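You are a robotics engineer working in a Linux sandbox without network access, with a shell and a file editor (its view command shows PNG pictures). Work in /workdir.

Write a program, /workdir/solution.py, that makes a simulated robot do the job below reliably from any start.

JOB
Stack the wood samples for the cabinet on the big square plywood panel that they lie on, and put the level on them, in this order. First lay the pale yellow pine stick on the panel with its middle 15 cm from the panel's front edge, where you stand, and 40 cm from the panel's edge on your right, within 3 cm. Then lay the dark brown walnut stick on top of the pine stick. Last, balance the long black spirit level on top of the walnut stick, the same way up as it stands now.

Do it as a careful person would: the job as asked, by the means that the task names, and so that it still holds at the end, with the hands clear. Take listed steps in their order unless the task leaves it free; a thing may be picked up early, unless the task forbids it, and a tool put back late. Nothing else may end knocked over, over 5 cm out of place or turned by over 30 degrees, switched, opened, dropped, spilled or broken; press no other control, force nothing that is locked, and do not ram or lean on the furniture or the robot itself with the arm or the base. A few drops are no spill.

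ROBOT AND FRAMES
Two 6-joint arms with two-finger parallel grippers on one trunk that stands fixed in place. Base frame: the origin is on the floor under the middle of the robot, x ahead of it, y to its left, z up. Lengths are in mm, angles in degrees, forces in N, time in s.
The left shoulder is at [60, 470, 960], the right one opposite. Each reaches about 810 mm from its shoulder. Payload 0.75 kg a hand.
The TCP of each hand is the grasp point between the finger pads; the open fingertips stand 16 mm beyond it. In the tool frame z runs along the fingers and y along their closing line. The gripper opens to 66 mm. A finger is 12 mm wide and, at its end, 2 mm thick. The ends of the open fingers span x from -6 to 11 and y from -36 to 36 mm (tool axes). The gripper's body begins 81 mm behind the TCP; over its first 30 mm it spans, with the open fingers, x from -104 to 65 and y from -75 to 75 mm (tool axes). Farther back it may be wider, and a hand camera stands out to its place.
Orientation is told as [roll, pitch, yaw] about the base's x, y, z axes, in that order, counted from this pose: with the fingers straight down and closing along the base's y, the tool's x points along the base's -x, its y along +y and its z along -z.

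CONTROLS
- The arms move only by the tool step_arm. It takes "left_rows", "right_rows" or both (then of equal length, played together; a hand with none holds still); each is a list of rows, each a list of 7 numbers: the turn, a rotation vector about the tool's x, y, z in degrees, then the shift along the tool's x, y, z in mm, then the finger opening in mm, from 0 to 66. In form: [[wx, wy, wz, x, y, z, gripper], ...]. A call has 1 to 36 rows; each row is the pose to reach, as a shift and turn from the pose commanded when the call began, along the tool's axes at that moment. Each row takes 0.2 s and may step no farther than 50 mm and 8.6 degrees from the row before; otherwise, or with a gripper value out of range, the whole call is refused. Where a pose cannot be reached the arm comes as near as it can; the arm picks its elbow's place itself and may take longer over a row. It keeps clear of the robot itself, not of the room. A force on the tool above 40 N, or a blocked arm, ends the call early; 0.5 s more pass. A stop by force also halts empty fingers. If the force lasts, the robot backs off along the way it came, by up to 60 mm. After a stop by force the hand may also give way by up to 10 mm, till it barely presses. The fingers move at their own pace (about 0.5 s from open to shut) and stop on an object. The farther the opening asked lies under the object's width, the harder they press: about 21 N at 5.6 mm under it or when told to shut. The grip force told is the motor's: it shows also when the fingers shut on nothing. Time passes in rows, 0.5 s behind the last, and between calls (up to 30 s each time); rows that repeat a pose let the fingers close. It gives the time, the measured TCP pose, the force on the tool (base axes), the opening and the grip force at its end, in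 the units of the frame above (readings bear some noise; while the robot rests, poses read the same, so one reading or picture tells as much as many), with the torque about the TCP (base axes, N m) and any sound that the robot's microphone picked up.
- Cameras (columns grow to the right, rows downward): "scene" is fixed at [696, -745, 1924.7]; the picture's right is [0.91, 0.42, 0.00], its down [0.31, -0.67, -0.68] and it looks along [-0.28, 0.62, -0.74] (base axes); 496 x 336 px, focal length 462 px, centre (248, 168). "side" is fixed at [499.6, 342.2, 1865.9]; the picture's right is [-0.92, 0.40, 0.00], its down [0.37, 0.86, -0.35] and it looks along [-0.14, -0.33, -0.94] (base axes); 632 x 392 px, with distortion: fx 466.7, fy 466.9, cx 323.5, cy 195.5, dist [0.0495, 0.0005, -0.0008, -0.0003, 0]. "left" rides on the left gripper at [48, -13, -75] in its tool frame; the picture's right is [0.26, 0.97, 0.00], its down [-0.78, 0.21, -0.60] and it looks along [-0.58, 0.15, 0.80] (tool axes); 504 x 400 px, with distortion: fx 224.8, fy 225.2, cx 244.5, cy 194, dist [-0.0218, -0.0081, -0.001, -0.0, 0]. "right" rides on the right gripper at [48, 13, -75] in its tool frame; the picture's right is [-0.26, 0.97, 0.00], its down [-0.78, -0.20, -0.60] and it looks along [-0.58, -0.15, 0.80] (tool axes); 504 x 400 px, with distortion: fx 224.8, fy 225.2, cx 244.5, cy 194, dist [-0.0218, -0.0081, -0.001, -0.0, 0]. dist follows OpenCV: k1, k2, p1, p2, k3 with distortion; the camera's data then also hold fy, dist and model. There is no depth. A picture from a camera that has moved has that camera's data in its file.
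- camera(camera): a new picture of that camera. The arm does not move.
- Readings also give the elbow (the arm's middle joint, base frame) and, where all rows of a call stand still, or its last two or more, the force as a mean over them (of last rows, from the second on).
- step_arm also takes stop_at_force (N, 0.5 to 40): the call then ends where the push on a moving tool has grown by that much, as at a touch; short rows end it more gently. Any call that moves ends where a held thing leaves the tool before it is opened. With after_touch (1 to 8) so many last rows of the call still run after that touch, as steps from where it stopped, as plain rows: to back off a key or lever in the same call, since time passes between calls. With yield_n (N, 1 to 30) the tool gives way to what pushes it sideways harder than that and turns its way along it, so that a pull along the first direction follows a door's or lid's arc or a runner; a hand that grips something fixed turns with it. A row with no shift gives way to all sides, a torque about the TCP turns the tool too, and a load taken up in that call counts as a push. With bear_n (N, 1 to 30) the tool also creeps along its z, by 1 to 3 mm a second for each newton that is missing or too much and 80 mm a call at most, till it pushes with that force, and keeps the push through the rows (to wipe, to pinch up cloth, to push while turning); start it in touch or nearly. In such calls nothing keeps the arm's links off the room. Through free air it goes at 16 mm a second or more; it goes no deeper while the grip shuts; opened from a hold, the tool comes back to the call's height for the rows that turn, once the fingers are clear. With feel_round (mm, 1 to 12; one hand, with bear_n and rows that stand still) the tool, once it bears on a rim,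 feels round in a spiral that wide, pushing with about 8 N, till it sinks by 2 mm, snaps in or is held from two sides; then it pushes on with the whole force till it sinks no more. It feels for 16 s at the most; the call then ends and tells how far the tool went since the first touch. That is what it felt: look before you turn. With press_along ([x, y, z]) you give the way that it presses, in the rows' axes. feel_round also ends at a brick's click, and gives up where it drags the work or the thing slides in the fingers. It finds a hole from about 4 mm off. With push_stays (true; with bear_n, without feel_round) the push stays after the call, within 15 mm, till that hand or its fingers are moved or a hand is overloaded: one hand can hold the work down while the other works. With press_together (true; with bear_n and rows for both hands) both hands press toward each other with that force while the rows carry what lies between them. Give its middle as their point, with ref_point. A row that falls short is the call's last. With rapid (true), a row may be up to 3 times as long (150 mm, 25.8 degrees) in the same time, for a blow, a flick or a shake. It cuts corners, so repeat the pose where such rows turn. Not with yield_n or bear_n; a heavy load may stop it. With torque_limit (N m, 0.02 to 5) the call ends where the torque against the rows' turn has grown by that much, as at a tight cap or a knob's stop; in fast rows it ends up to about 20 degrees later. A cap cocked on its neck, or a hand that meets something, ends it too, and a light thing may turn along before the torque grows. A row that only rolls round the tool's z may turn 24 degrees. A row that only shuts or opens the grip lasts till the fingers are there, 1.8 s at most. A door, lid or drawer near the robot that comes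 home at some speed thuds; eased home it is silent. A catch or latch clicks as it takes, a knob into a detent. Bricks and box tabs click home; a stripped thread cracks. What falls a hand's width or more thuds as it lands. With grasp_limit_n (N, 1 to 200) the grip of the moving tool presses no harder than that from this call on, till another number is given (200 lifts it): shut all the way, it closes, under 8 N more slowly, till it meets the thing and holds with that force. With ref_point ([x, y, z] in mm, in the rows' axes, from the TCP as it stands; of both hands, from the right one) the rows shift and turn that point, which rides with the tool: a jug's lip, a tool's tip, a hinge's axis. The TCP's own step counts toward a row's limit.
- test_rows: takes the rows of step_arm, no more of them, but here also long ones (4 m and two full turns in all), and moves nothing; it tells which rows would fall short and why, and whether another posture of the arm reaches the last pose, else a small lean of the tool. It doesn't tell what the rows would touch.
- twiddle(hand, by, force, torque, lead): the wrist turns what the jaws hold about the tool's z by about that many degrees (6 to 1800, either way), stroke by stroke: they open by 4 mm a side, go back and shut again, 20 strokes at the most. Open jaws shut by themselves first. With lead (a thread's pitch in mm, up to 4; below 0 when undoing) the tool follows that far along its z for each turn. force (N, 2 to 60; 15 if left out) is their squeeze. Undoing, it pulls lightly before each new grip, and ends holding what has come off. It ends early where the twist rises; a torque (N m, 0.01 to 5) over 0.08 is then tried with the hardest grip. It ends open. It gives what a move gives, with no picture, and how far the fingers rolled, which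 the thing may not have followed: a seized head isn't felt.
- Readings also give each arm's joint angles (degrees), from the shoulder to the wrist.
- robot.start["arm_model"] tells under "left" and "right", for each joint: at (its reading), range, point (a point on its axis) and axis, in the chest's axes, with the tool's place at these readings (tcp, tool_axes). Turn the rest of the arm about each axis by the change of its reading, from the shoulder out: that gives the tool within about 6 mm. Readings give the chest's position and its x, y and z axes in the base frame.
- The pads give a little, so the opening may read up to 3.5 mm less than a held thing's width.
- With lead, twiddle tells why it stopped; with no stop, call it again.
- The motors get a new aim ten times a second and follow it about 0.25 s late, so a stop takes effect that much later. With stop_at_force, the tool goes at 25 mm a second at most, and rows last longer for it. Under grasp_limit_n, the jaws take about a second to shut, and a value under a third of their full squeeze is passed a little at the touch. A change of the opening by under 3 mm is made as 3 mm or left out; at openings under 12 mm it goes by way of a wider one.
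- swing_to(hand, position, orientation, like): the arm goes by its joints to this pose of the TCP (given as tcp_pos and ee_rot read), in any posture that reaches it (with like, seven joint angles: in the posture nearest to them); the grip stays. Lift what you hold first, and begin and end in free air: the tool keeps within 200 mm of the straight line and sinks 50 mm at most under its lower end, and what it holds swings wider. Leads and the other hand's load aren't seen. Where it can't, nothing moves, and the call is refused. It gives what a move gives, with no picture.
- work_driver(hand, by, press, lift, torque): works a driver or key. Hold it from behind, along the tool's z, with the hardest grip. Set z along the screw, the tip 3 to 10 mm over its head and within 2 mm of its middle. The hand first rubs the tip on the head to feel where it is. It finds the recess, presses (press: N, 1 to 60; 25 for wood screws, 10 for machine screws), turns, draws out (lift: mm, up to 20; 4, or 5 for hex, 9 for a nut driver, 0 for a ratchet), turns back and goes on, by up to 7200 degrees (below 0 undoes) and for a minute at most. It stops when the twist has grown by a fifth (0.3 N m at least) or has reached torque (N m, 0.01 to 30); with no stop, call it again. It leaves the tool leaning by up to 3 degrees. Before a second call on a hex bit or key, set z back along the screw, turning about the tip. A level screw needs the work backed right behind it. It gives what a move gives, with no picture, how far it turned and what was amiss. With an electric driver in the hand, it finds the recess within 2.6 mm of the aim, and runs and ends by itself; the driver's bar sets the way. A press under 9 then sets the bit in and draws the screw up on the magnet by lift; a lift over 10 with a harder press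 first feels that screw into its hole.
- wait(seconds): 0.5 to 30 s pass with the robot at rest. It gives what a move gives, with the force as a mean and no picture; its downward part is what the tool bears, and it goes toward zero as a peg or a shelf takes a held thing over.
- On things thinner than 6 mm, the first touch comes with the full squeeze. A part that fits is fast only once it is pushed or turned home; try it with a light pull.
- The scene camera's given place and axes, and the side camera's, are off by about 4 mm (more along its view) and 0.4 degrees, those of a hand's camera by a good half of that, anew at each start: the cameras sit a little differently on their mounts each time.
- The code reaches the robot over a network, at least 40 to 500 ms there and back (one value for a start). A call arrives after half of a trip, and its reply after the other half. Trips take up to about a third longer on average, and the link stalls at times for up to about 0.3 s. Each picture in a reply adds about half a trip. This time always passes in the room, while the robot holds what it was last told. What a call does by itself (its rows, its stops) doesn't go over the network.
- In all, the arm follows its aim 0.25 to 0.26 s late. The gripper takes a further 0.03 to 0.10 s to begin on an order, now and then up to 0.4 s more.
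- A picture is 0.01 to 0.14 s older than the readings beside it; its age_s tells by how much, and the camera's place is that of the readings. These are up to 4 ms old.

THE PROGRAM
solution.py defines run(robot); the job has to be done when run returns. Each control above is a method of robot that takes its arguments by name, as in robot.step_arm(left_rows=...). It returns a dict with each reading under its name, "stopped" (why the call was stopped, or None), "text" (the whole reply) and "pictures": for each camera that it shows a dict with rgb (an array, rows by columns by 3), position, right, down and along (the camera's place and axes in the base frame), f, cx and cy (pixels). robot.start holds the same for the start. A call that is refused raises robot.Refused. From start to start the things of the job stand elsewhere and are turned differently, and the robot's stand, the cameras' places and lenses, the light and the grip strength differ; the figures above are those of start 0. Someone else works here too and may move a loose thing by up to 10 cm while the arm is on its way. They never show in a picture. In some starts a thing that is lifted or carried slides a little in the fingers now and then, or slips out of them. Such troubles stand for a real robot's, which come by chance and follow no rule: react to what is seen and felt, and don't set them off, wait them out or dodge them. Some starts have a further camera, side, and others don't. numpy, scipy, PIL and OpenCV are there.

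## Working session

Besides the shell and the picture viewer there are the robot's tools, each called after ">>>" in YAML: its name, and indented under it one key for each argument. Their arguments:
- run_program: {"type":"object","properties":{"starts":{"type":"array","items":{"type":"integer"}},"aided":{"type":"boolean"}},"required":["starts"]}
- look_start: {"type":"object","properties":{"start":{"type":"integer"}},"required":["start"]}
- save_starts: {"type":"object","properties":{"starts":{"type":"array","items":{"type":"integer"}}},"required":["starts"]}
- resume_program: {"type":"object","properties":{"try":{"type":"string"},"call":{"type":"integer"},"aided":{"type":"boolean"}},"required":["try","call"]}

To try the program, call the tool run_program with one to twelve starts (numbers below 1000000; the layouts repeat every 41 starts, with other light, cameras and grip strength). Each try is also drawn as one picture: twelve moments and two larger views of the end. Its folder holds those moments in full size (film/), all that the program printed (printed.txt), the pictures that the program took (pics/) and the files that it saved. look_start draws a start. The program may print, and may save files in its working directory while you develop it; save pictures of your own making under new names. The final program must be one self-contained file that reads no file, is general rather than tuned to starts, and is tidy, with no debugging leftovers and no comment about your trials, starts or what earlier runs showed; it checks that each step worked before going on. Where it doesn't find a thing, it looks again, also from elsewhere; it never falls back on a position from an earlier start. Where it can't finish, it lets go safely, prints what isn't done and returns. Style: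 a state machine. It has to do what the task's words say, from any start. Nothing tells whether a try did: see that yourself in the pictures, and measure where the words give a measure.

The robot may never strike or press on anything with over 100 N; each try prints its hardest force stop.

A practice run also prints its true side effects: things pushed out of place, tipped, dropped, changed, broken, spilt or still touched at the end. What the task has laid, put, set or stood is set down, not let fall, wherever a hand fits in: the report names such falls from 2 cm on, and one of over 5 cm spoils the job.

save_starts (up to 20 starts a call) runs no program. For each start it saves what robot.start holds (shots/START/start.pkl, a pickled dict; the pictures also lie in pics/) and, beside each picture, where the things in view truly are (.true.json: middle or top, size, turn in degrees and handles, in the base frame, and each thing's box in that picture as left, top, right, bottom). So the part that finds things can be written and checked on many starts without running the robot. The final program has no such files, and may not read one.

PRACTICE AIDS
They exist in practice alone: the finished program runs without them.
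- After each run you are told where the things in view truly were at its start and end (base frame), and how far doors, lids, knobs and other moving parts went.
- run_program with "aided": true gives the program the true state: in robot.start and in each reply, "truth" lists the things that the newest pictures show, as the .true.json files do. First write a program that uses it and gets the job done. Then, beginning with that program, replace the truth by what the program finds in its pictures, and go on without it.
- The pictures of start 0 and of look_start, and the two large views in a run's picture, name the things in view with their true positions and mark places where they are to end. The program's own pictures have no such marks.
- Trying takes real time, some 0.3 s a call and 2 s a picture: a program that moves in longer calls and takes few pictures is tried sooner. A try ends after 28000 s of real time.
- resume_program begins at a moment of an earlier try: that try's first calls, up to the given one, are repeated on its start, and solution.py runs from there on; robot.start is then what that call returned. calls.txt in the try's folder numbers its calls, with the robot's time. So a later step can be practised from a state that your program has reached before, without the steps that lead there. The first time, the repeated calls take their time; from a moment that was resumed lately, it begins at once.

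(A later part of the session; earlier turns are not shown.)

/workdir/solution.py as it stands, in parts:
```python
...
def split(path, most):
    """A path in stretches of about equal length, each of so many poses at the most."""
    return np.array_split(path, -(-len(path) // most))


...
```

View /workdir/runs/042_start200/film.png

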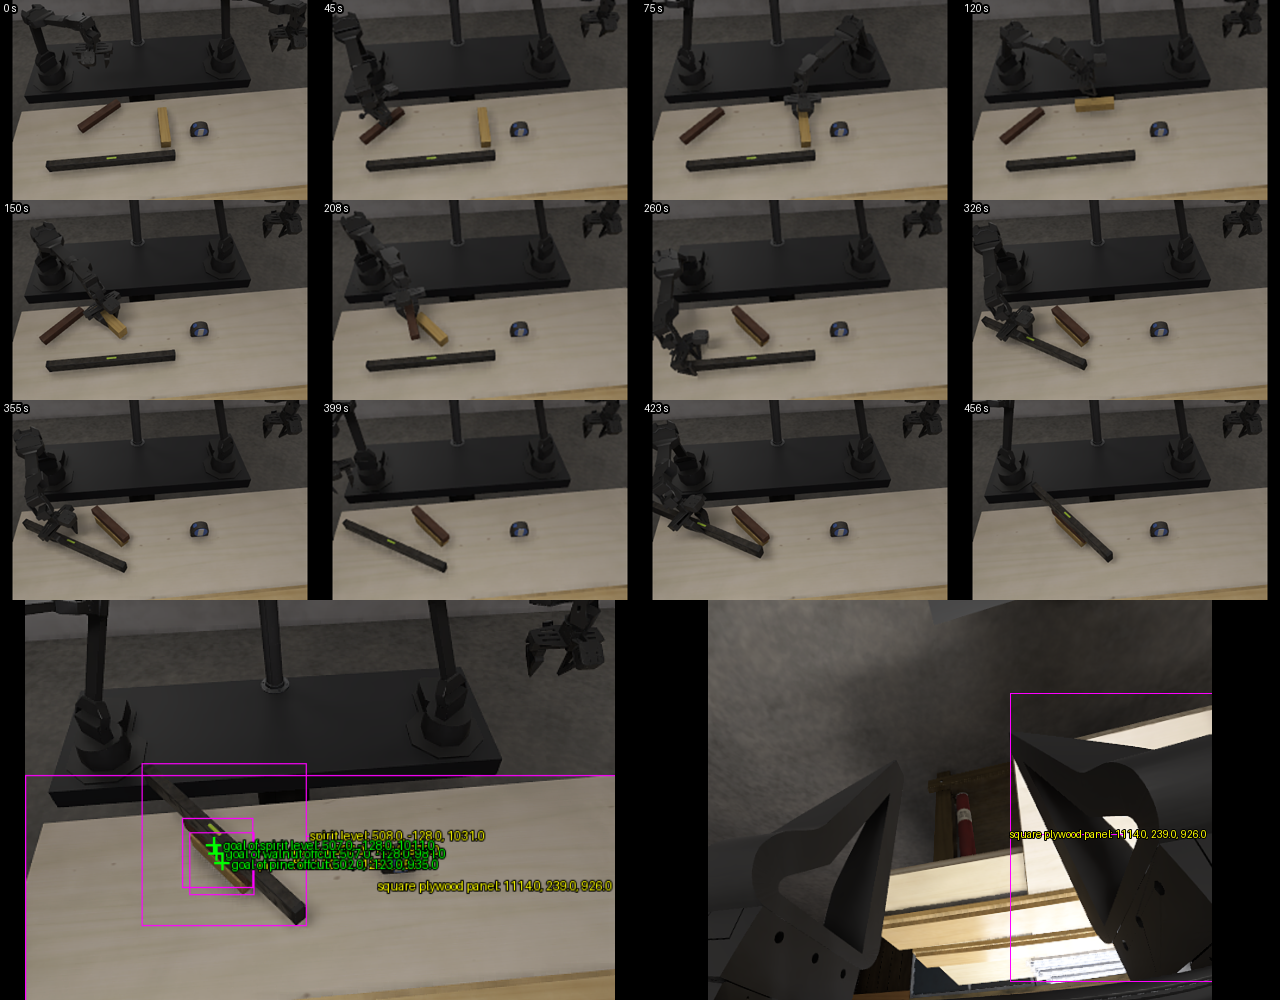

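```bash
cd /workdir; sed -n 420,1000p solution.py
```

```text
    information) ties a held thing to the mount of that hand's camera.
    """
    names = [view.name for view in views] + [thing.name for thing in things]
    block = {name: slice(6 * i, 6 * i + 6) for i, name in enumerate(names)}
    for reach in reaches:
        poses = {view.name: view.mount for view in views} | {thing.name: thing.pose for thing in things}
        matrix, vector = np.zeros((6 * len(names),) * 2), np.zeros(6 * len(names))
        for name in names:
            pose, information = priors[name]
            matrix[block[name], block[name]] += information
            vector[block[name]] += information @ change_between(poses[name], pose)
        for hand, name, in_tool, information in grips:
            rows = np.zeros((6, len(vector)))
            rows[:, block[name]], rows[:, block[hand]] = np.eye(6), -np.eye(6)
            rows[:3, block[hand]][:, 3:] = np.radians(np.cross(np.eye(3), poses[name][:3, 3] - poses[hand][:3, 3]))
            matrix += rows.T @ information @ rows
            vector += rows.T @ information @ change_between(poses[name], poses[hand] @ in_tool)
        measured = []
        for view, thing in itertools.product(views, things):
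            points, pixels, normals, offsets, weights = measure(view, thing, things, reach)
            if len(points):
                rows = np.zeros((len(points), len(vector)))
                rows[:, block[thing.name]] = edge_rows(view, points, pixels, normals, thing.middle)
                rows[:, block[view.name]] = -edge_rows(view, points, pixels, normals, view.mount[:3, 3])
                measured.append(np.c_[rows, offsets, weights])
        measured = np.vstack(measured + [np.zeros((0, len(vector) + 2))])
        rows, offsets, weights = measured[:, :-2], measured[:, -2], measured[:, -1]
        noise = max(1.0, reach / 4)
        step = np.zeros(len(vector))
        for tolerance in (reach, reach / 2, reach / 4, reach / 4):
            weighted = rows.T * weights / (1 + ((offsets - rows @ step) / tolerance) ** 2) / noise ** 2
            total = matrix + weighted @ rows
            step = np.linalg.solve(total, vector + weighted @ offsets)
        for view in views:
            view.mount = nudged(view.mount, step[block[view.name]])
        for thing in things:
            thing.pose = nudged(thing.pose, step[block[thing.name]])
    covariance = np.linalg.inv(total)
    return {name: covariance[block[name], block[name]] for name in names}


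def on_edge(view, name, pixels, normals):
    """Which outline points lie on an edge of the thing's colour."""
    offsets, weights = find_edges(view, name, pixels, normals, 3)
    return (weights > 0.3) & (np.abs(offsets) < 1.6)


def agreement(view, thing, others):
    """How many outline points of the thing the view should show, and how many it does show."""
    _, pixels, normals, worth = outline(view, thing, others)
    return np.array([worth.sum(), worth[on_edge(view, thing.name, pixels, normals)].sum()])


def in_plain_view(view, points, thing, others):
    """Which points of a thing are in the picture, hidden neither by the robot nor by the other things."""
    seen = view.shows(view.project(points))
    for other in others:
        if other.name not in (thing.name, "panel"):
            seen &= ~blocked(view.camera[:3, 3], points, other)
    return seen


def vacated(view, thing, others):
    """Along how much of the thing's back the view shows bare panel instead."""
    along = np.arange(-thing.size[0] / 2 + 6, thing.size[0] / 2 - 5, 2.0)
    points = carry(thing.pose, np.c_[along, np.zeros((len(along), 2))] + UP * thing.size[2] / 4)
    bare = sample(view.classes["bare"], view.project(points)) > 0.5
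    return 2.0 * np.sum(bare & in_plain_view(view, points, thing, others))


def vial_vote(view, level, others):
    """1 if the view shows the vial where it belongs, -1 if it should but does not, else 0."""
    band = np.array([on_back(level, np.linspace(-30, 30, 13), across) for across in np.linspace(-12, 12, 9)])
    sight, outward = view.camera[:3, 3] - band[4, 6], band[4, 6] - level.middle
    breadth = SIZES["level"][1] * view.focal[0] * (sight @ outward) / (sight @ sight) / np.linalg.norm(outward)
    green = sample(view.classes["vial"], view.project(band)).max(0)
    there, missing = green[4:9].mean() > 0.3 and breadth > 0, green.max() < 0.2 and breadth > 3
    return int(there) - int(missing) if in_plain_view(view, band[4, 4:9], level, others).all() else 0


def aim_camera(view, things, information):
    """Move a hand camera's mount, within its doubt, to where the outlines fit the picture best."""
    outlines = [(thing.name, *outline(view, thing, things, 10.0)) for thing in things]
    root = np.linalg.cholesky(np.linalg.inv(information))
    random = np.random.default_rng(0)
    leaders = np.zeros((1, 6))
    for scatter, blur in ((1.2, 5.0), (0.5, 4.0), (0.25, 2.5), (0.12, 1.5)):
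        draws = np.vstack([leaders, random.choice(leaders, 1500) + scatter * random.standard_normal((1500, 6))])
        changes = draws @ root.T
        mounts = np.tile(np.eye(4), (len(draws), 1, 1))
        mounts[:, :3, :3] = turn(changes[:, 3:]) @ view.mount[:3, :3]
        mounts[:, :3, 3] = view.mount[:3, 3] + changes[:, :3]
        scores = -0.3 * (draws ** 2).sum(1)
        for name, points, _, normals, worth in outlines:
            pixels = view.project(points, mounts @ view.on_mount)
            depth = 1.5 * blur * normals / np.linalg.norm(normals, axis=1, keepdims=True)
            inner, outer = sample(cv2.GaussianBlur(view.classes[name], (0, 0), blur),
                                  np.stack([pixels - depth, pixels + depth]))
            scores += ((inner - outer) * view.shows(pixels)) @ worth[:, 0]
        leaders = draws[np.argsort(-scores)[:12]]
    view.mount = nudged(view.mount, root @ leaders[0])


# ---------------------------------------------------------------- searching the panel

CELL = 4.0
GRID = np.stack(np.meshgrid(np.arange(60, 960, CELL), np.arange(-1000, 900, CELL), indexing="ij"), -1)


def plan_view(views, name, heights, blend=np.mean):
    """Map from above of where the views show a colour at all of the heights; -1 where none can tell."""
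    maps = []
    for view in views:
        pixels = [view.project(np.dstack([GRID, np.full(GRID.shape[:2], z)])) for z in heights]
        unseen = ~np.all([view.shows(p, 1) for p in pixels], 0)
        maps.append(np.ma.array(np.min([sample(view.classes[name], p) for p in pixels], 0), mask=unseen))
    return blend(np.ma.array(maps), 0).filled(-1).astype(np.float32)


def footprints(things, margin):
    """Map from above of how high the things stand over the panel, each widened by a margin."""
    heights = np.zeros(GRID.shape[:2], np.float32)
    for thing in sorted(things, key=lambda thing: thing.top):
        half = thing.size / 2 + (margin, margin, 0)
        cells = (carry(thing.pose, box_corners(-half, half))[:, :2] - GRID[0, 0]) / CELL
        hull = cv2.convexHull(np.round(16 * cells[:, ::-1]).astype(np.int32))
        cv2.fillConvexPoly(heights, hull, float(thing.top - PANEL_TOP), shift=4)
    return heights


def disc(cells):
    return cv2.getStructuringElement(cv2.MORPH_ELLIPSE, (cells, cells))


def patches(cells):
    """The connected parts of a map from above, without specks and slivers."""
    count, labels = cv2.connectedComponents(cv2.morphologyEx(cells.astype(np.uint8), cv2.MORPH_OPEN, disc(5)))
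    return [labels == label for label in range(1, count) if np.sum(labels == label) * CELL ** 2 > 1000]


def look_up(plan, points):
    """The values of a map from above under points."""
    cells = np.rint((points[..., :2] - GRID[0, 0]) / CELL).astype(int)
    return plan[np.clip(cells[..., 0], 0, plan.shape[0] - 1), np.clip(cells[..., 1], 0, plan.shape[1] - 1)]


def best_match(image, pattern, yaws, bonus=0.0):
    """Where and how turned a pattern(along, across) -> weights fits a plan view best."""
    best = (-np.inf, 0.0, 0.0, 0.0)
    steps = np.arange(-70, 71) * CELL
    x, y = np.meshgrid(steps, steps, indexing="ij")
    for yaw in yaws:
        cos, sin = np.cos(np.radians(yaw)), np.sin(np.radians(yaw))
        kernel = pattern(x * cos + y * sin, y * cos - x * sin).astype(np.float32)
        scores = cv2.filter2D(image, -1, kernel, borderType=cv2.BORDER_CONSTANT) + bonus
        cell = np.unravel_index(scores.argmax(), scores.shape)
        best = max(best, (float(scores[cell]), *GRID[cell], float(yaw)))
    return best


def search_thing(views, name, size, foot):
    """The best place for a thing of this size that rests at this height, and how well it fits."""
    def pattern(along, across):
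        gap = np.maximum(np.abs(along) - size[0] / 2, np.abs(across) - size[1] / 2)
        inside, ring = gap < -2, (gap > 5) & (gap < 18)
        return inside / inside.sum() - ring / ring.sum()

    image = plan_view(views, name, (foot + 4, foot + size[2] - 3))
    image[image < 0] = 0.3
    bonus = 0.0
    if size == SIZES["level"]:
        vial = np.maximum(plan_view(views, "vial", (foot + size[2],)), 0)
        bonus = 0.4 * np.sqrt(ramp(cv2.GaussianBlur(vial, (0, 0), 3.0), 0.0, 0.4))
    score, x, y, yaw = best_match(image, pattern, np.arange(0, 180, 2.5 if name == "level" else 5), bonus)
    return score, Thing(name, np.array(size), flat_pose(x, y, foot + size[2] / 2, yaw))


def search_panel(views):
    """The panel, with its origin at its front right corner and its x running back from the robot."""
    image = plan_view(views, "panel", (PANEL_TOP,))
    image = np.pad(np.where(image < 0, 0, 2 * image - 1), 1)
    best = (-np.inf,)
    for yaw in np.arange(-30, 30.1, 1.0):
        turned = GRID @ flat_pose(0, 0, 0, yaw)[:2, :2].T
        bare = sample(image, ((turned - GRID[0, 0]) / CELL + 1)[..., ::-1])
        rise = np.convolve(bare.sum(1), np.repeat([1, -1], 6), "same")
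        row = int(rise[:100].argmax())
        if rise[row] > best[0]:
            best = (rise[row], yaw, row, bare[row + 2:row + 35].mean(0))
    _, yaw, row, strip = best
    sums = np.r_[0, np.cumsum(strip)]
    columns = np.arange(len(strip))
    cover = sums[np.minimum(columns + int(PANEL_SIDE / CELL), len(strip))] - sums[columns]
    column = int((cover + 1e-4 * columns).argmax())
    corner = make_pose((*(GRID[row, column] - CELL / 2), 0))
    return Thing("panel", np.zeros(3), flat_pose(0, 0, PANEL_TOP, yaw) @ corner)


# ---------------------------------------------------------------- arms

SAFE_SPAN = 585.0  # from the shoulder to the wrist; the arm is straight at about 605
STRETCHED = 550.0  # span from which the joints' friction can read as a force that stops the arm
PRESSING, FIRM = 8.5, 15.0  # upward forces on the tool that this friction seldom, and never, accounts for


def tool_axes(heading, pitch=0.0):
    """Fingers down, leaning by pitch toward the heading."""
    return Rotation.from_euler("ZY", [heading, -pitch], degrees=True).as_matrix() @ FINGERS_DOWN


def heading_of(tool):
    return np.degrees(np.arctan2(-tool[..., 0, 1], tool[..., 1, 1]))


@functools.lru_cache(maxsize=None)
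def gripper_points(opening):
    """Points all over the fingers and just under the gripper's body, in tool axes."""
    points = []
    for side in (-1, 1):
        tip, root, top = finger_corners(side, opening).reshape(3, 8, 3)[:, ::2]
        points += [tip + share * (root - tip) for share in (0, 0.15, 0.3, 0.5, 0.75, 1)] + [top]
    for xs, ys, zs in (((-50, -20, 10, 40), np.linspace(-75, 75, 7), (-73,)),
                       ((-104, -77, 65), (-40, -13, 13, 40), (-73,)), ((-50, -5, 40), (-75, 75), (-100, -130))):
        points.append(list(itertools.product(xs, ys, zs)))
    return np.vstack(points)


class Arm:
    """One arm: its readings, how far the tool truly lies from them, and what it holds."""

    def __init__(self, hand, start):
        self.hand = hand
        model = start["arm_model"][hand]
        joints = np.array(model["point"])
        self.shoulder = joints[1] + start["chest position"]
        self.upper = np.linalg.norm(joints[3] - joints[1])
        self.fore = np.linalg.norm(joints[5] - joints[3])
        self.tool_length = np.linalg.norm(model["tcp"] - joints[5])
        self.outward = np.sign(self.shoulder[1])
        self.parked = make_pose((*self.shoulder[:2] + (160, 130 * self.outward), PANEL_TOP + 220), tool_axes(0))
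        self.error = np.zeros(6)
        self.doubt = np.linalg.inv(spread(9.0, 2.5))
        self.opening = FULL_OPENING
        self.held = None
        self.in_tool = None
        self.read(start)
        self.checked_at = self.reading
        self.camera_in_tool = inverse(self.reading) @ camera_pose(start["pictures"][hand])

    def read(self, reply):
        angles = Rotation.from_euler("xyz", reply[self.hand + "_ee_rot"], degrees=True)
        self.reading = make_pose(reply[self.hand + "_tcp_pos"], angles.as_matrix() @ FINGERS_DOWN)
        self.width = reply[self.hand + "_width"]
        self.lift_force = reply[self.hand + "_ft_force"][2]
        self.elbow = np.array(reply[self.hand + "_elbow"])
        if self.held:
            self.held.pose = self.tool @ self.in_tool

    @property
    def tool(self):
        return nudged(self.reading, self.error)

    def reading_for(self, tool):
        """The reading at which the tool truly has this pose, as far as the arm reaches.

        High over the things the exact place does not matter, so the arm stays more bent there.
        """
        reading = make_pose(tool[:3, 3] - self.error[:3], turn(-self.error[3:]) @ tool[:3, :3])
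        return self.pulled_in(reading, SAFE_SPAN + 7 - 12 * ramp(tool[2, 3] - PANEL_TOP, 135, 155))

    def span(self, tool):
        return np.linalg.norm(self.wrist(tool) - self.shoulder)

    def grips(self, thing):
        return -5 < self.width - thing.size[1] < 7

    def take_up(self, thing):
        """The fingers have shut on a thing, which has squared it up between their pads."""
        in_tool = inverse(self.tool) @ thing.pose
        across = in_tool[:3, 1]
        square = Rotation.align_vectors([(0, np.sign(across[1]), 0)], [across])[0].as_matrix()
        grasp_point = carry(inverse(in_tool), np.zeros(3)) * (1, 0, 1)
        self.in_tool = make_pose(np.zeros(3), square @ in_tool[:3, :3]) @ make_pose(-grasp_point)
        self.held = thing
        thing.pose = self.tool @ self.in_tool

    def prior(self):
        """What is known of the tool's true pose; the error drifts as the posture changes."""
        moved = change_between(self.checked_at, self.reading)
        change = min(1.0, np.linalg.norm(moved[:3]) / 250 + np.linalg.norm(moved[3:]) / 120)
        return self.tool, np.linalg.inv(self.doubt + np.linalg.inv(spread(1 + 4 * change, 0.2 + 0.9 * change)))

    def wrist(self, tools):
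        return tools[..., :3, 3] - self.tool_length * tools[..., :3, 2]

    def twist(self, tools):
        """Heading of the tool, counted from the direction in which the arm points."""
        out = self.wrist(tools) - self.shoulder
        return wrap(heading_of(tools) - np.degrees(np.arctan2(out[..., 1], out[..., 0])))

    def slack(self, tools):
        """By how much poses lie within reach and within the joints' ranges (mm; below 0: beyond)."""
        out = self.wrist(tools) - self.shoulder
        span, flat = np.linalg.norm(out, axis=-1), np.linalg.norm(out[..., :2], axis=-1)
        cosine = (span ** 2 + self.fore ** 2 - self.upper ** 2) / (2 * span * self.fore)
        slope = np.arctan2(out[..., 2], flat) - np.arccos(np.clip(cosine, -1, 1))
        fingers = tools[..., :3, 2]
        level = (out[..., :2] * fingers[..., :2]).sum(-1) / flat
        bend = np.degrees(np.arccos(np.clip(np.cos(slope) * level + np.sin(slope) * fingers[..., 2], -1, 1)))
        return np.min([SAFE_SPAN - span, flat - 130, 3 * (124 - bend), 3 * (bend - 20),
                       3 * (140 - np.abs(self.twist(tools)))], 0)

    def pulled_in(self, tools, span=SAFE_SPAN):
        """The poses, drawn level toward the shoulder where the wrist would lie beyond this span."""
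        out = self.wrist(tools) - self.shoulder
        flat = np.linalg.norm(out[..., :2], axis=-1, keepdims=True)
        allowed = np.sqrt(np.maximum(span ** 2 - out[..., 2:] ** 2, 0))
        tools = tools.copy()
        tools[..., :2, 3] -= out[..., :2] * np.maximum(1 - allowed / flat, 0)
        return tools

    def between(self, start, end, step, angle):
        """Poses from start (left out) to end, turning the way round that the wrist allows."""
        swing = wrap(heading_of(end) - heading_of(start))
        swing += 360 * np.round((self.twist(end) - self.twist(start) - swing) / 360)
        rest = turn_of((turn(swing * UP) @ start[:3, :3]).T @ end[:3, :3])
        shift = end[:3, 3] - start[:3, 3]
        count = int(np.ceil(max(np.linalg.norm(shift) / step, (abs(swing) + np.linalg.norm(rest)) / angle, 1)))
        shares = np.arange(1, count + 1)[:, None] / count
        poses = np.tile(np.eye(4), (count, 1, 1))
        poses[:, :3, 3] = start[:3, 3] + shares * shift
        poses[:, :3, :3] = turn(shares * swing * UP) @ start[:3, :3] @ turn(shares * rest)
        return poses

    def hulls(self, with_links):
        """Convex pieces that together enclose the arm."""
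        pieces = [carry(self.tool, finger_corners(side, self.width)) for side in (-1, 1)]
        if with_links:
            pieces += [carry(self.tool, box_corners(low, high)) for low, high in (
                ((-50, -78, -130), (35, 78, -75)), ((-108, -35, -145), (65, 35, -70)),
                ((-35, -35, -230), (35, 35, -110)))]
            for a, b in ((self.shoulder, self.elbow), (self.elbow, self.wrist(self.tool))):
                pieces.append(np.vstack([box_corners(end - 38, end + 38) for end in (a, b)]))
        return pieces


class Upset(Exception):
    """A step did not go as planned; the robot has to make itself safe and look again."""


class Body:
    """The robot: moves the arms to true poses and takes pictures."""

    def __init__(self, robot):
        self.robot = robot
        self.arms = {hand: Arm(hand, robot.start) for hand in HANDS}
        self.fixed_cameras = [name for name in robot.start["pictures"] if name not in HANDS]
        self.first_views = [View(name, robot.start["pictures"][name], np.eye(4)) for name in self.fixed_cameras]

    def play(self, arm, poses, rests=1):
        """Play true poses in one call; False if a stretched arm has stopped on force.

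        The rows count from where the tool is, which makes up for what the soft joints left of the last call.
        """
        readings = [arm.reading] + [arm.reading_for(pose) for pose in [*poses] + [poses[-1]] * rests]
        steps = inverse(arm.reading) @ np.vstack([arm.between(a, b, 48, 8.4) for a, b in zip(readings, readings[1:])])
        rows = [[float(value) for value in (*turn_of(step[:3, :3]), *step[:3, 3], arm.opening)] for step in steps]
        try:
            reply = self.robot.step_arm(**{arm.hand + "_rows": rows})
        except self.robot.Refused as refusal:
            raise Upset(f"a move of the {arm.hand} arm was refused: {refusal}") from None
        for each in self.arms.values():
            each.read(reply)
        if reply["stopped"] and not ("force" in reply["stopped"] and arm.span(arm.reading) > STRETCHED):
            raise Upset(f"the {arm.hand} arm stopped: {reply['stopped']}")
        if any("out of reach" in key for key in reply) and self.miss(arm, poses[-1]) > 25:
            raise Upset(f"the {arm.hand} arm could not reach where it was sent")
        return not reply["stopped"]

    def move(self, arm, target, step=25.0, angle=5.0, rests=1, give=0.0):
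        """Go straight to a pose, and return it.

        If friction stops the arm on the way it goes on, a few times; with give, it is drawn in by so much each time.
        """
        for _ in range(4):
            if all(self.play(arm, part, rests) for part in split(arm.between(arm.tool, target, step, angle), 12)):
                return target
            if give:
                target = arm.pulled_in(target, arm.span(arm.tool) - give)
        raise Upset(f"the {arm.hand} arm kept stopping on force")

    def miss(self, arm, target):
        """How far the tool is from a pose; a degree counts as 2.5 mm."""
        left = change_between(arm.reading, arm.reading_for(target))
        return max(np.linalg.norm(left[:3]), 2.5 * np.linalg.norm(left[3:]))

    def settle(self, arm, target, tolerance=2.5, tries=3):
        for _ in range(tries):
            if self.miss(arm, target) > tolerance and arm.lift_force < FIRM:
                self.move(arm, target, 10.0, 3.0)

    def rise(self, arm, z, step=15.0, give=0.0):
        """Go straight up till the tool really is at this height."""
        target = at_height(arm.tool, z + 3)
        for _ in range(4):
            if arm.tool[2, 3] < z - 3:
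                target = self.move(arm, target, step, give=give)

    def sink(self, arm, start, lag):
        """Go a short step down from a pose; returns how far the tool has not followed such steps in a row."""
        height = arm.tool[2, 3]
        self.play(arm, [make_pose(start[:3, 3] - 4 * UP, arm.tool[:3, :3])], rests=2)
        sunk = height - arm.tool[2, 3]
        return 0.0 if sunk > 2.5 else lag + 4 - max(sunk, 0)

    def grip(self, arm, opening):
        arm.opening = opening
        self.move(arm, arm.tool, rests=3)

    def view(self, name):
        picture = self.robot.camera(camera=name)["pictures"][name]
        if name not in HANDS:
            return View(name, picture, np.eye(4))
        arm = self.arms[name]
        view = View(name, picture, arm.camera_in_tool)
        arm.reading = view.told
        return view


# ---------------------------------------------------------------- what is where

LOW_OBSTACLE, TALL_OBSTACLE = 45.0, 72.0
MAP_HEIGHTS = (2, 15, 45)
WELL_SEEN = 0.65  # share of an outline that a picture shows if the thing is there
VIAL_WORTH = 0.2  # what a vial in its place adds to that


def resting(pose, shift, angle):
    """Prior for a thing that lies flat at a known height."""
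    return pose, spread((shift, shift, 0.1), (0.05, 0.05, angle))


class World:
    """Keeps track of the things, the panel, and the errors of the cameras and arms."""

    def __init__(self, body):
        self.body = body
        self.things = {}
        self.panel = None
        self.corner_seen = False
        self.vial_hidden = False  # the level lies on its side, and no view tells which way
        self.mounts = {}
        self.whites = {}
        self.obstacles = np.zeros(GRID.shape[:2], np.float32)
        self.in_sight, self.ever_seen, self.ever_free = np.zeros((3, *GRID.shape[:2]), bool)
        self.taken = np.zeros((len(MAP_HEIGHTS), *GRID.shape[:2]), bool)
        self.first_views = [self.prepare(view) for view in body.first_views]

    @property
    def goal(self):
        return carry(self.panel.pose, np.array([*GOAL_ON_PANEL, 0.0]))

    @property
    def complete(self):
        return len(self.things) == len(ORDER) and bool(self.mounts) and not self.vial_hidden

    def everything(self):
        return [*self.things.values(), self.panel]

    def prepare(self, view):
        own = self.body.arms.get(view.name)
        view.mount = own.tool if own else self.mounts.get(view.name, view.told)
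        for arm in self.body.arms.values():
            for hull in arm.hulls(with_links=arm is not own):
                view.hide(hull, 3)
        view.classify(self.things.values(), self.whites.get(view.name, (150, 140, 130)))
        self.whites[view.name] = view.white
        return view

    def take(self, names):
        return [self.prepare(view) for view in [self.body.view(name) for name in names]]

    def camera_prior(self, view):
        if view.name in HANDS:
            return self.body.arms[view.name].prior()
        if view.name in self.mounts:
            return self.mounts[view.name], spread(0.05, 0.005)
        return view.told, spread((2, 2, 3), 0.35, view.told[:3, :3])

    def aim(self, view):
        arm = self.body.arms[view.name]
        aim_camera(view, [thing for thing in self.everything() if thing is not arm.held], arm.prior()[1])

    def adopt(self, view, covariances):
        arm = self.body.arms[view.name]
        arm.error = change_between(arm.reading, view.mount)
        arm.doubt, arm.checked_at = covariances[view.name], arm.reading

    def match(self, views, thing):
        """How many outline points of a thing the views should show, and the share that they do."""
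        due, found = sum((agreement(view, thing, self.everything()) for view in views), np.zeros(2))
        return due, found / max(due, 1.0)

    def covered(self, thing):
        return any(other.lies_on(thing) for other in self.things.values())

    def impossible(self, thing):
        """Whether the thing would float, or reach into one that is lighter in colour and so more surely seen."""
        lower = footprints([other for other in self.things.values() if other.top < thing.bottom + 5], 4)
        ground = PANEL_TOP + look_up(lower, carry(thing.pose, thing.underside())).max()
        lighter = [other for name, other in self.things.items() if ORDER.index(name) < ORDER.index(thing.name)]
        return thing.bottom > ground + 5 and len(self.things) == len(ORDER) or any(map(thing.cuts_into, lighter))

    def vial_verdict(self, views, level):
        """-1 if a view misses the vial at its place, else 1 if one shows it there, else 0."""
        return min(filter(None, (vial_vote(view, level, self.everything()) for view in views)), default=0)

    def vial_side(self, views, level):
        """On which side of the toppled level its vial is, along its y; 0 if the views cannot tell."""
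        return np.sign(self.vial_verdict(views, level) - self.vial_verdict(views, level.at(level.pose @ END_FOR_END)))

    def credit(self, views, thing):
        """How well the views bear a thing out (0 to 1).  What lies under another shows little."""
        if self.impossible(thing) or any(vacated(view, thing, self.everything()) > 10 for view in views):
            return 0.0
        due, share = self.match(views, thing)
        if thing.name == "level":
            share += VIAL_WORTH * self.vial_verdict(views, thing)
        return max(share, WELL_SEEN) if self.covered(thing) or due < 12 else share

    def refine(self, views):
        priors = {view.name: self.camera_prior(view) for view in views}
        priors |= {name: resting(thing.pose, *((2, 1) if self.covered(thing) else (10, 4)))
                   for name, thing in self.things.items()}
        priors["panel"] = resting(self.panel.pose, *((0.3, 0.05) if self.mounts else (20, 3)))
        covariances = fit(views, self.everything(), priors, (6, 6, 3, 3, 2.5))
        for thing in self.things.values():
            if thing.toppled and self.vial_side(views, thing) < 0:
                thing.pose = thing.pose @ END_FOR_END
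        return covariances

    def places_for(self, views, name):
        """Where a thing may be: on the panel, on others or under one; upright or on its side."""
        close = any(view.name in HANDS for view in views)
        length, width, height = SIZES[name]
        sizes, feet = [SIZES[name]], {PANEL_TOP}
        others = [thing for thing in self.things.values() if thing.name != name]
        stacked = PANEL_TOP + sum(SIZES[lower][2] for lower in ORDER[:ORDER.index(name)])
        if self.mounts:
            sizes += [(length, height, width)] * (name == "pine" or name == "level" and close)
            feet |= {round(foot) for foot in [stacked] + [other.top for other in others]}
        for size in sizes:
            for foot in feet:
                score, thing = search_thing(views, name, size, foot)
                if score > 0.4 and self.match(views, thing)[0] > 12:
                    yield thing
            for other, foot in itertools.product(others, {PANEL_TOP, stacked}):
                if abs(other.bottom - foot - size[2]) < 3:
                    yield Thing(name, np.array(size), at_height(other.pose, foot + size[2] / 2))

    def find(self, views, name):
        """Put the thing at the place that the views bear out best; forget it if they bear out none."""
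        known = self.things
        found = [(self.credit(views, known[name]) + 0.1, known[name])] if name in known else []
        for thing in list(self.places_for(views, name)):
            self.things = {key: other.at(other.pose) for key, other in known.items()} | {name: thing}
            self.refine(views)
            if name != "level" or not self.mounts or self.vial_verdict(views, thing) >= 0:
                unlikely = name == "pine" and thing.size[1] > thing.size[2]  # on its side, it looks much the same
                found.append((self.credit(views, thing) - 0.07 * unlikely, thing))
        credit, thing = max(found, key=lambda entry: entry[0], default=(0.0, None))
        self.things = {key: other for key, other in (known | {name: thing}).items() if key != name or credit > 0.6}

    def survey(self, arm=None):
        """Find the panel and the things with the fixed cameras, and with this arm's camera."""
        views = self.take(self.body.fixed_cameras + ([arm.hand] if arm else []))
        if arm and self.panel:
            self.aim(views[-1])
        if not self.corner_seen:
            self.panel = search_panel(views)
        self.refine(views)
```

```bash
cd /workdir; cat > sheet.py <<'EOF'
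import sys,glob,os,cv2,numpy as np
run,cam,lo,hi,out=sys.argv[1],sys.argv[2],int(sys.argv[3]),int(sys.argv[4]),sys.argv[5]
w=int(sys.argv[6]) if len(sys.argv)>6 else 300
t={int(l.split()[0]):l.split()[1] for l in open(f'runs/{run}/calls.txt')}
ims=[]
for f in sorted(glob.glob(f'runs/{run}/pics/*_{cam}.png')):
    n=int(os.path.basename(f)[:3])
    if lo<=n<=hi:
        im=cv2.imread(f); im=cv2.resize(im,(w,int(w*im.shape[0]/im.shape[1])),interpolation=cv2.INTER_AREA)
        cv2.putText(im,f'{n} {t.get(n,"")}s',(3,14),0,0.5,(0,255,255),1); ims.append(im)
c=1800//w
while len(ims)%c: ims.append(np.zeros_like(ims[0]))
cv2.imwrite(out,np.vstack([np.hstack(ims[i:i+c]) for i in range(0,len(ims),c)]))
print(len(ims))
EOF
python sheet.py 042_start200 scene 150 400 v/s200.png 300; sed -n 1000,1400p solution.py
```

```text
24
        self.refine(views)
        for name in 2 * ORDER[::-1]:
            enough = WELL_SEEN + VIAL_WORTH * (name == "level")
            if name not in self.things or self.credit(views, self.things[name]) < enough:
                self.find(views, name)
        covariances = self.refine(views)
        self.corner_seen = self.corner_seen or self.shows_corner(views)
        self.vial_hidden = any(thing.toppled and not self.vial_side(views, thing) for thing in self.things.values())
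        overlooking = all(view.camera[2, 3] > PANEL_TOP + 320 for view in views)
        if len(self.things) == len(ORDER) and overlooking:
            if self.first_views:  # before the arms were parked, they hid other parts of the panel
                for first, view in zip(self.first_views, views):
                    first.mount = view.mount
                self.note_ground(self.first_views)
                self.first_views = []
            self.note_ground(views)
            self.map_obstacles()
            if self.corner_seen and len(views) > 1:
                self.mounts |= {view.name: view.mount for view in views if view.name not in HANDS}
        if arm:
            self.adopt(views[-1], covariances)

    def shows_corner(self, views):
        """Whether the views show enough of both the panel's front edge and its right edge."""
        counts = np.zeros(2)
        for view in views:
            points, pixels, normals, _ = outline(view, self.panel, self.everything())
            on_panel = carry(inverse(self.panel.pose), points[on_edge(view, "panel", pixels, normals)])
            counts += np.sum(on_panel[:, :2] > 1, 0)
        return counts[0] >= 4 and counts[1] >= 12

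    def note_ground(self, views):
        """Note the places that no view shows bare, at several heights.  What is hidden stays as last seen."""
        for view in views:
            for thing in self.things.values():
                view.hide(thing.corners(), 2)
            view.fill_patches()
        bare = np.array([plan_view(views, "panel", (PANEL_TOP + height,), np.max) for height in MAP_HEIGHTS])
        free = np.logical_or.accumulate(bare > 0.4)
        self.taken = np.where(np.logical_or.accumulate(bare >= 0), ~free, self.taken)
        self.in_sight = (bare[0] >= 0) | (footprints(self.things.values(), 60) > 0)
        self.ever_seen |= self.in_sight
        self.ever_free |= free[1]

    def map_obstacles(self):
        """Map how high whatever else stands on the panel.  Anything may stand where no camera has looked."""
        on_panel = carry(inverse(self.panel.pose), np.dstack([GRID, np.zeros(GRID.shape[:2])]))[..., :2]
        within = np.all((on_panel > 20) & (on_panel < PANEL_SIDE - 20), -1)
        shadows = self.ever_free & (footprints(self.things.values(), 65) > 0)
        taken = self.taken & within & ~shadows & (footprints(self.things.values(), 12) == 0)
        low, tall = np.zeros((2, *GRID.shape[:2]), bool)
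        for patch in patches(taken[1]):
            low |= patch
            if np.ptp(GRID[patch][:, 1]) > 250:  # boards lie across the panel, and may go on out of sight
                low |= on_panel[..., 0] > np.percentile(on_panel[patch, 0], 1)
        for patch in patches(within & ~self.ever_seen):
            tall |= patch
        tall |= low & taken[2]
        self.obstacles = np.maximum(LOW_OBSTACLE * low, TALL_OBSTACLE * tall).astype(np.float32)

    def follow_slide(self, view):
        """If the hand's camera shows the held thing lower in the fingers than it was, take that over."""
        arm = self.body.arms[view.name]
        expected = view.mount @ arm.in_tool
        found = []
        for guess in (0, 11, 22, 33):
            thing = arm.held.at(raised(expected, -guess))
            priors = {view.name: (view.mount, spread(0.01, 0.001)),
                      thing.name: (thing.pose, spread((3, 2, 7), (0.7, 3, 1), expected[:3, :3]))}
            fit([view], [thing], priors, (12, 6, 3, 2.5))
            due, shown = agreement(view, thing, [])
            drop = expected[2, 3] - thing.middle[2]
            found.append((shown / max(due, 20) - abs(drop) / 200, drop, thing.pose))
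        score, drop, pose = max(found, key=lambda entry: entry[0])
        arm.held.pose = pose if drop > 4 and score > 0.45 else expected
        arm.in_tool = inverse(view.mount) @ arm.held.pose

    def watch(self, arm):
        self.follow_slide(*self.take([arm.hand]))

    def look(self, arm, sought, fixed=True):
        """Find the arm's true pose among the things, and the pose of the thing that it seeks or holds.

        Returns the names of the things that are not where they were.
        """
        views = self.take([arm.hand] + (self.body.fixed_cameras if fixed else []))
        priors = {view.name: self.camera_prior(view) for view in views}
        priors |= {name: resting(thing.pose, 2, 0.7) for name, thing in self.things.items()}
        priors["panel"] = resting(self.panel.pose, 0.3, 0.05)
        self.aim(views[0])
        grips = []
        if arm.held:
            self.follow_slide(views[0])
            priors[sought.name] = (sought.pose, spread(100, 50))
            grips = [(arm.hand, sought.name, arm.in_tool, spread((3, 2, 3), (0.7, 1.5, 1), sought.pose[:3, :3]))]
        covariances = fit(views, self.everything(), priors, grips=grips)
        moved = [name for name, thing in self.things.items()
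                 if self.is_gone(views if thing is sought else views[1:], thing)]
        if fixed and not arm.held and self.shifted_lengthwise(views, sought):
            moved.append(sought.name)
        if not moved:
            self.adopt(views[0], covariances)
            if arm.held:
                arm.in_tool = inverse(arm.tool) @ sought.pose
        return moved

    def is_gone(self, views, thing):
        fixed = [view for view in views if view.name not in HANDS]
        due, share = self.match(views, thing)
        return ((due > 25 and share < 0.35 and not self.covered(thing))
                or any(vacated(view, thing, self.everything()) > 14 for view in fixed))

    def shifted_lengthwise(self, views, thing):
        """Whether the outline fits clearly better some way along the thing, which its long edges do not betray."""
        places = [thing.at(thing.pose @ make_pose((shift, 0, 0))) for shift in (0, -100, -70, -40, 40, 70, 100)]
        scores = [due * (2 * share - 1) for due, share in (self.match(views, place) for place in places)]
        return max(scores) > scores[0] + 10


# ---------------------------------------------------------------- planning

FINGERTIP_DROP = 19.0  # of the fingertips' lowest corner, under the grasp point
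TIP_GAP = 6.0  # between the fingertips and the foot of what they hold
ROLLS = np.array([0, -14, 14, -28, 28, -41, 41])  # a rolled grasp reaches farther; only for dragging
CORNER_ROLL = 18.0  # of a grasp across the corners of the toppled level
TURN_UP = 80.0  # the toppled level falls onto its foot from 63 degrees on, but may lag in the fingers
BACK_OFF = make_pose((0, 0, -45))  # of the tool, from the level that it has stood up
HAND_ROOM = np.array(list(itertools.product(range(-125, 86, 30), (-85, 85), range(-270, -59, 30))))  # in tool axes
FALL_ROOM = 75.0  # from the panel's edge, so that the level would stay on the panel if it fell over
LIFT_COST, DRAG_COST = 1.0, 0.9
HEADROOM = 40.0  # under a carried thing
GOAL_TOLERANCE = 15.0
SPOTS = flat_pose(*np.meshgrid(np.arange(32, 440, 35), np.arange(50, 1400, 50), 0.0, np.arange(0, 360, 15),
                               indexing="ij")).reshape(-1, 2, 12, 4, 4)  # on the panel, to put things aside


def hover_height(thing):
    """How far over its grasp the tool has to be for the fingertips to clear the thing."""
    return thing.size[2] - TIP_GAP + 8


def grasp_height(thing, pitch):
    """Of the grasp point over the thing's middle: low, but the camera of a pitched hand has to clear the thing."""
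    half = thing.size[2] / 2
    return max(FINGERTIP_DROP + TIP_GAP - half, half - (21 if pitch < 30 else 17))


def leaning(thing, roll):
    """Rolls a grasp so that the lower fingertip is at the thing's foot and both fingers have equal room."""
    _, width, height = thing.size
    cos, sin, side = np.cos(np.radians(roll)), np.sin(np.radians(abs(roll))), -np.sign(roll)
    room = (FULL_OPENING - width * cos - height * sin) / (1 + cos)
    tip = make_pose((0, side * FULL_OPENING / 2, TIP_GAP - height / 2))
    foot = make_pose((0, side * (width / 2 + room), -height / 2), turn([roll, 0, 0]))
    return foot @ inverse(tip) if roll else np.eye(4)


def rolling_up(thing, side, count):
    """Poses of the toppled level, from where it lies, as it rolls up about one edge; side is that of the vial."""
    edge = make_pose(thing.size * (0, -side, -1) / 2)
    return np.array([edge @ make_pose(np.zeros(3), turn([side * angle, 0, 0])) @ inverse(edge)
                     for angle in np.linspace(0, TURN_UP, count)])


class Holds:
    """The ways to hold a thing: with which arm, how far from its middle, and how pitched."""

    def __init__(self, thing, arms, panel):
        end = thing.size[0] / 2 - 30
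        ways = [(shift, pitch, True) for shift in (0, -18, 18, -36) for pitch in (0, 12, 24, 34)]  # fit for lifting
        ways += [(shift, pitch, False) for shift in (-end, -0.5 * end - 15) for pitch in (0, 18, 34)]  # for dragging
        ways += [(shift, pitch, False) for shift in (-end - 14, end) for pitch in (0, 24)]  # out of tight places
        table = list(itertools.product(arms.values(), ways))
        self.hover = make_pose(UP * hover_height(thing))
        self.arms = [arm for arm, _ in table]
        self.tools = np.array([make_pose((shift, 0, grasp_height(thing, pitch)), tool_axes(0, pitch))
                               for _, (shift, pitch, _) in table])
        slender = thing.size[2] / thing.size[1]  # the fingers can only square up what is slender enough
        self.rolls = ROLLS[np.abs(ROLLS) <= (45 if slender > 1.5 else 15 if slender > 0.9 else 0)]
        self.leans = np.array([leaning(thing, roll) for roll in self.rolls])
        self.for_righting = [index for index, (_, (_, pitch, lifts)) in enumerate(table) if pitch < 20 and lifts]
        self.lift_costs = np.array([LIFT_COST + abs(shift) / 200 + (pitch / 60) ** 2 if lifts else np.inf
                                    for _, (shift, pitch, lifts) in table])
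        self.drag_costs = np.array([DRAG_COST + (pitch / 70) ** 2 + 0.4 * (not -end <= shift < end)
                                    for _, (shift, pitch, _) in table])
        self.spots = raised(panel.pose, thing.size[2] / 2) @ SPOTS
        self.spot_costs = self.reach_costs(self.spots, 12.0)

    def reach_costs(self, poses, margin=0.0):
        """What reaching each hold costs with the thing at each pose; holds come last."""
        slack = np.stack([arm.slack(poses @ (self.hover @ tool)) for arm, tool in zip(self.arms, self.tools)], -1)
        return np.where(slack > margin, 0.3 * ramp(slack, 50, 0) ** 2, np.inf)


@dataclass(eq=False)
class Move:
    """Take a thing from where it is to a target pose."""
    thing: Thing
    arm: Arm
    hold: np.ndarray  # the tool's pose in the thing's axes
    lean: np.ndarray  # rolls the hold while the thing is grasped
    target: np.ndarray
    dragged: bool
    cost: float
    support: str = None  # the name of the thing that it is to lie on
    opening: float = FULL_OPENING
    release_opening: float = FULL_OPENING
    travel_z: float = 0.0  # of the thing's middle, while it is carried
    vial_side: int = 0  # along the thing's y, if this move stands the toppled level up

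    def grasp(self, pose, above=0.0):
        return pose @ self.lean @ raised(self.hold, above)


class Surroundings:
    """What a thing and the hand that moves it must keep clear of."""

    def __init__(self, fixed, others, leeway=0.0):
        self.tight, self.roomy = (np.maximum(heights, footprints(others, max(margin, 3 + leeway)))
                                  for margin, heights in fixed)

    def clear(self, points, roomy=False, headroom=0.0):
        """Whether each set of points passes over everything that stands on the panel."""
        heights = look_up(self.roomy if roomy else self.tight, points)
        return np.all((heights == 0) | (points[..., 2] > PANEL_TOP + heights + headroom), -1)

    def opening_for(self, thing, tool):
        """How wide the fingers may open round the thing here, and what a tight place costs."""
        rolled = abs(tool[2, 1]) > 0.1
        for room, roomy, cost in ((30, True, 0.0), (30, False, 0.4), (18, False, 1.0)):
            opening = FULL_OPENING if rolled else min(FULL_OPENING, thing.size[1] + room)
            if self.clear(carry(tool, gripper_points(opening)), roomy):
                return opening, cost
        return FULL_OPENING, np.inf


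def layers_done(things, goal):
    """How many things, from the pine up, are known to lie as they should."""
    below = None
    for done, thing in enumerate(map(things.get, ORDER)):
        if not thing or thing.toppled:
            return done
        if below:
            along, across, _ = thing.offset_on(below)
            in_place = thing.lies_on(below) and abs(along) < 30 and abs(across) < 0.33 * below.size[1]
        else:
            in_place = np.linalg.norm(thing.middle[:2] - goal[:2]) < GOAL_TOLERANCE and thing.top < PANEL_TOP + 55
        if not in_place:
            return done
        below = thing
    return len(ORDER)


class Planner:
    """Searches for the cheapest sequence of moves that builds the stack.

    The stack may have any heading.  Things that are in the way, or that no hand can take straight to
    the stack, are first lifted or dragged to another spot.
    """

    def __init__(self, world):
        self.world = world
        self.arms = world.body.arms
        self.holds = {}
        self.fixed = self.values = None
        self.leeway = 0.0  # extra room for the move in question
        self.moves_left = 0  # of the last plan

    def prepare(self, trim=0):
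        """Map what stays where it is, trimmed by so many cells all round."""
        heights = cv2.erode(self.world.obstacles, disc(2 * trim + 1))
        for arm in self.arms.values():
            heights[np.linalg.norm(GRID - arm.shoulder[:2], axis=-1) < 120] = 500
        self.fixed = [(margin, cv2.dilate(heights, disc(cells))) for margin, cells in ((3.0, 3), (12.0, 7))]
        self.values = {}

    def holds_of(self, thing):
        key = (thing.name, *thing.size)
        if key not in self.holds:
            self.holds[key] = Holds(thing, self.arms, self.world.panel)
        return self.holds[key]

    def shun(self, move):
        """Make the hold of a move that went wrong dearer, so that another is soon tried."""
        holds = self.holds_of(move.thing)
        same = np.isclose(holds.tools, move.hold).all((1, 2)) & [arm is move.arm for arm in holds.arms]
        holds.lift_costs += 0.15 * same
        holds.drag_costs += 0.15 * same

    def surroundings(self, things, *left_out):
        others = [thing for name, thing in things.items() if name not in left_out]
        return Surroundings(self.fixed, others, self.leeway)

    def stack(self, things, done, yaw):
        """All things as they are to lie in the end."""
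        stack = {name: things[name] for name in ORDER[:done]}
        below = things[ORDER[done - 1]] if done else None
        for name in ORDER[done:]:
            place = (*below.middle[:2], below.top) if below else self.world.goal
            below = stack[name] = things[name].at(raised(flat_pose(*place, yaw), things[name].size[2] / 2))
        return stack

    def on_panel(self, thing, poses, margin=0.0):
        """Which poses have most of the thing on the panel, and its middle so far from the edges."""
        points = carry(inverse(self.world.panel.pose) @ poses, np.outer((-0.3, 0, 0.3), thing.size * (1, 0, 0)))
        return np.all(np.minimum(points, PANEL_SIDE - points)[..., :2].min(-1) > (25, margin, 25), -1)

    def relayed_costs(self, thing, from_hold=np.inf, from_spot=np.inf):
        """What finishing with a thing costs at least if it may go by other spots: from each hold and each spot."""
        holds = self.holds_of(thing)
        reach = holds.spot_costs + np.where(self.on_panel(thing, holds.spots), 0, np.inf)[..., None]
        via = np.inf
        for _ in range(3):
            spot = np.minimum((reach + np.minimum(from_hold, via)).min((1, 3)), from_spot)
            via = (reach + spot[:, None, :, None]).min((0, 1, 2)) + holds.drag_costs
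        return via, spot

    def onward_costs(self, thing, target):
        """What it costs at least to bring a thing to a target: straight from each hold, or relayed."""
        key = (thing.name, *np.round(target[:3, 3]), round(yaw_of(target)))
        if key not in self.values:
            holds = self.holds_of(thing)
            direct = holds.lift_costs + holds.reach_costs(np.array([target, target @ END_FOR_END])).min(0)
            self.values[key] = direct, *self.relayed_costs(thing, from_hold=direct)
        return self.values[key]

    def source_costs(self, thing):
        """What each hold costs where the thing lies: by end, roll and hold."""
        holds, key = self.holds_of(thing), (thing.name, thing.pose.tobytes())
        if key not in self.values:
            poses = np.array([thing.pose @ holds.leans, thing.pose @ END_FOR_END @ holds.leans])
            self.values[key] = holds.reach_costs(poses) + (holds.rolls[:, None] / 32) ** 2
        return self.values[key].copy()

    def estimates(self, things, done, yaw):
        """For each thing still to be stacked, a guess at its cost as it lies, and if it is moved first."""
        stack = self.stack(things, done, yaw)
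        guesses = {}
        for index, name in list(enumerate(ORDER))[done:]:
            direct, via, _ = self.onward_costs(things[name], stack[name].pose)
            source = self.source_costs(things[name])
            site = footprints([stack[other] for other in ORDER[done:index]], 10)
            in_way = look_up(site, carry(things[name].pose, things[name].underside())).any()
            moved = (source + via).min()
            guesses[name] = (moved if in_way else min(moved, (source[:, 0] + direct).min()), moved)
        return guesses

    def complete(self, move, around, at_target):
        """Check a move against what is in the way, and fill in its openings, height and cost."""
        thing, arm = move.thing, move.arm
        start, end = move.grasp(thing.pose), move.target @ move.hold
        move.opening, tight_start = around.opening_for(thing, start)
        move.release_opening, tight_end = at_target.opening_for(thing, end)
        move.cost += tight_start + tight_end
        if not np.isfinite(move.cost):
            return False
        if move.dragged:
            tools = arm.between(start, end, 10, 2)
            return (arm.slack(tools).min() > 0 and around.clear(carry(tools, gripper_points(thing.size[1]))).all()
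                    and around.clear(carry(tools @ inverse(move.hold), thing.underside())).all())
        body = np.vstack([carry(inverse(move.hold), thing.underside()), gripper_points(thing.size[1])])
        for rise in np.arange(0, 90, 15):
            move.travel_z = max(thing.middle[2], move.target[2, 3]) + HEADROOM + 2 + rise
            up, over = (at_height(pose, move.travel_z) @ move.hold for pose in (thing.pose, move.target))
            across = arm.pulled_in(arm.between(up, over, 20, 3))
            ends = arm.pulled_in(np.vstack([arm.between(start, up, 10, 3), arm.between(end, over, 10, 3)]))
            if (arm.slack(across).min() > -1 and around.clear(carry(across, body), True, HEADROOM).all()
                    and around.clear(carry(ends, body)).all()):
                move.cost += rise / 300
                return True
        return False

    def travel_cost(self, start, ends):
        turned = np.abs(wrap(yaw_of(ends) - yaw_of(start)))
        return np.linalg.norm(ends[..., :2, 3] - start[..., :2, 3], axis=-1) / 2500 + turned / 500

    def stacking(self, things, done, yaw):
        """The best move that lays the next thing on the stack, as a list of one or none."""
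        name = ORDER[done]
        thing, target = things[name], self.stack(things, done, yaw)[name].pose
        around, at_target = self.surroundings(things, name), self.surroundings(things, name, *ORDER[:done])
        if not at_target.clear(carry(target, thing.underside()), True, 12):
            return []
        holds = self.holds_of(thing)
        starts, ends = (np.array([pose, pose @ END_FOR_END]) for pose in (thing.pose, target))
        costs = (holds.reach_costs(starts)[:, None] + holds.reach_costs(ends, self.leeway) + holds.lift_costs
                 + self.travel_cost(starts[:, None], ends)[..., None])
        found = []
        for first, last, hold in zip(*np.unravel_index(np.argsort(costs, None), costs.shape)):
            if costs[first, last, hold] >= min([move.cost for move in found] + [np.inf]):
                break
            move = Move(thing.at(starts[first]), holds.arms[hold], holds.tools[hold], np.eye(4), ends[last], False,
                        costs[first, last, hold], ORDER[done - 1] if done else None)
            if self.complete(move, around, at_target):
                found.append(move)
        return sorted(found, key=lambda move: move.cost)[:1]

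    def clearing(self, things, done, yaw, name):
        """A few good moves that take a thing to a better spot for building the stack."""
        stack = self.stack(things, done, yaw)
        site = [stack[other] for other in ORDER[done:ORDER.index(name)]]
```

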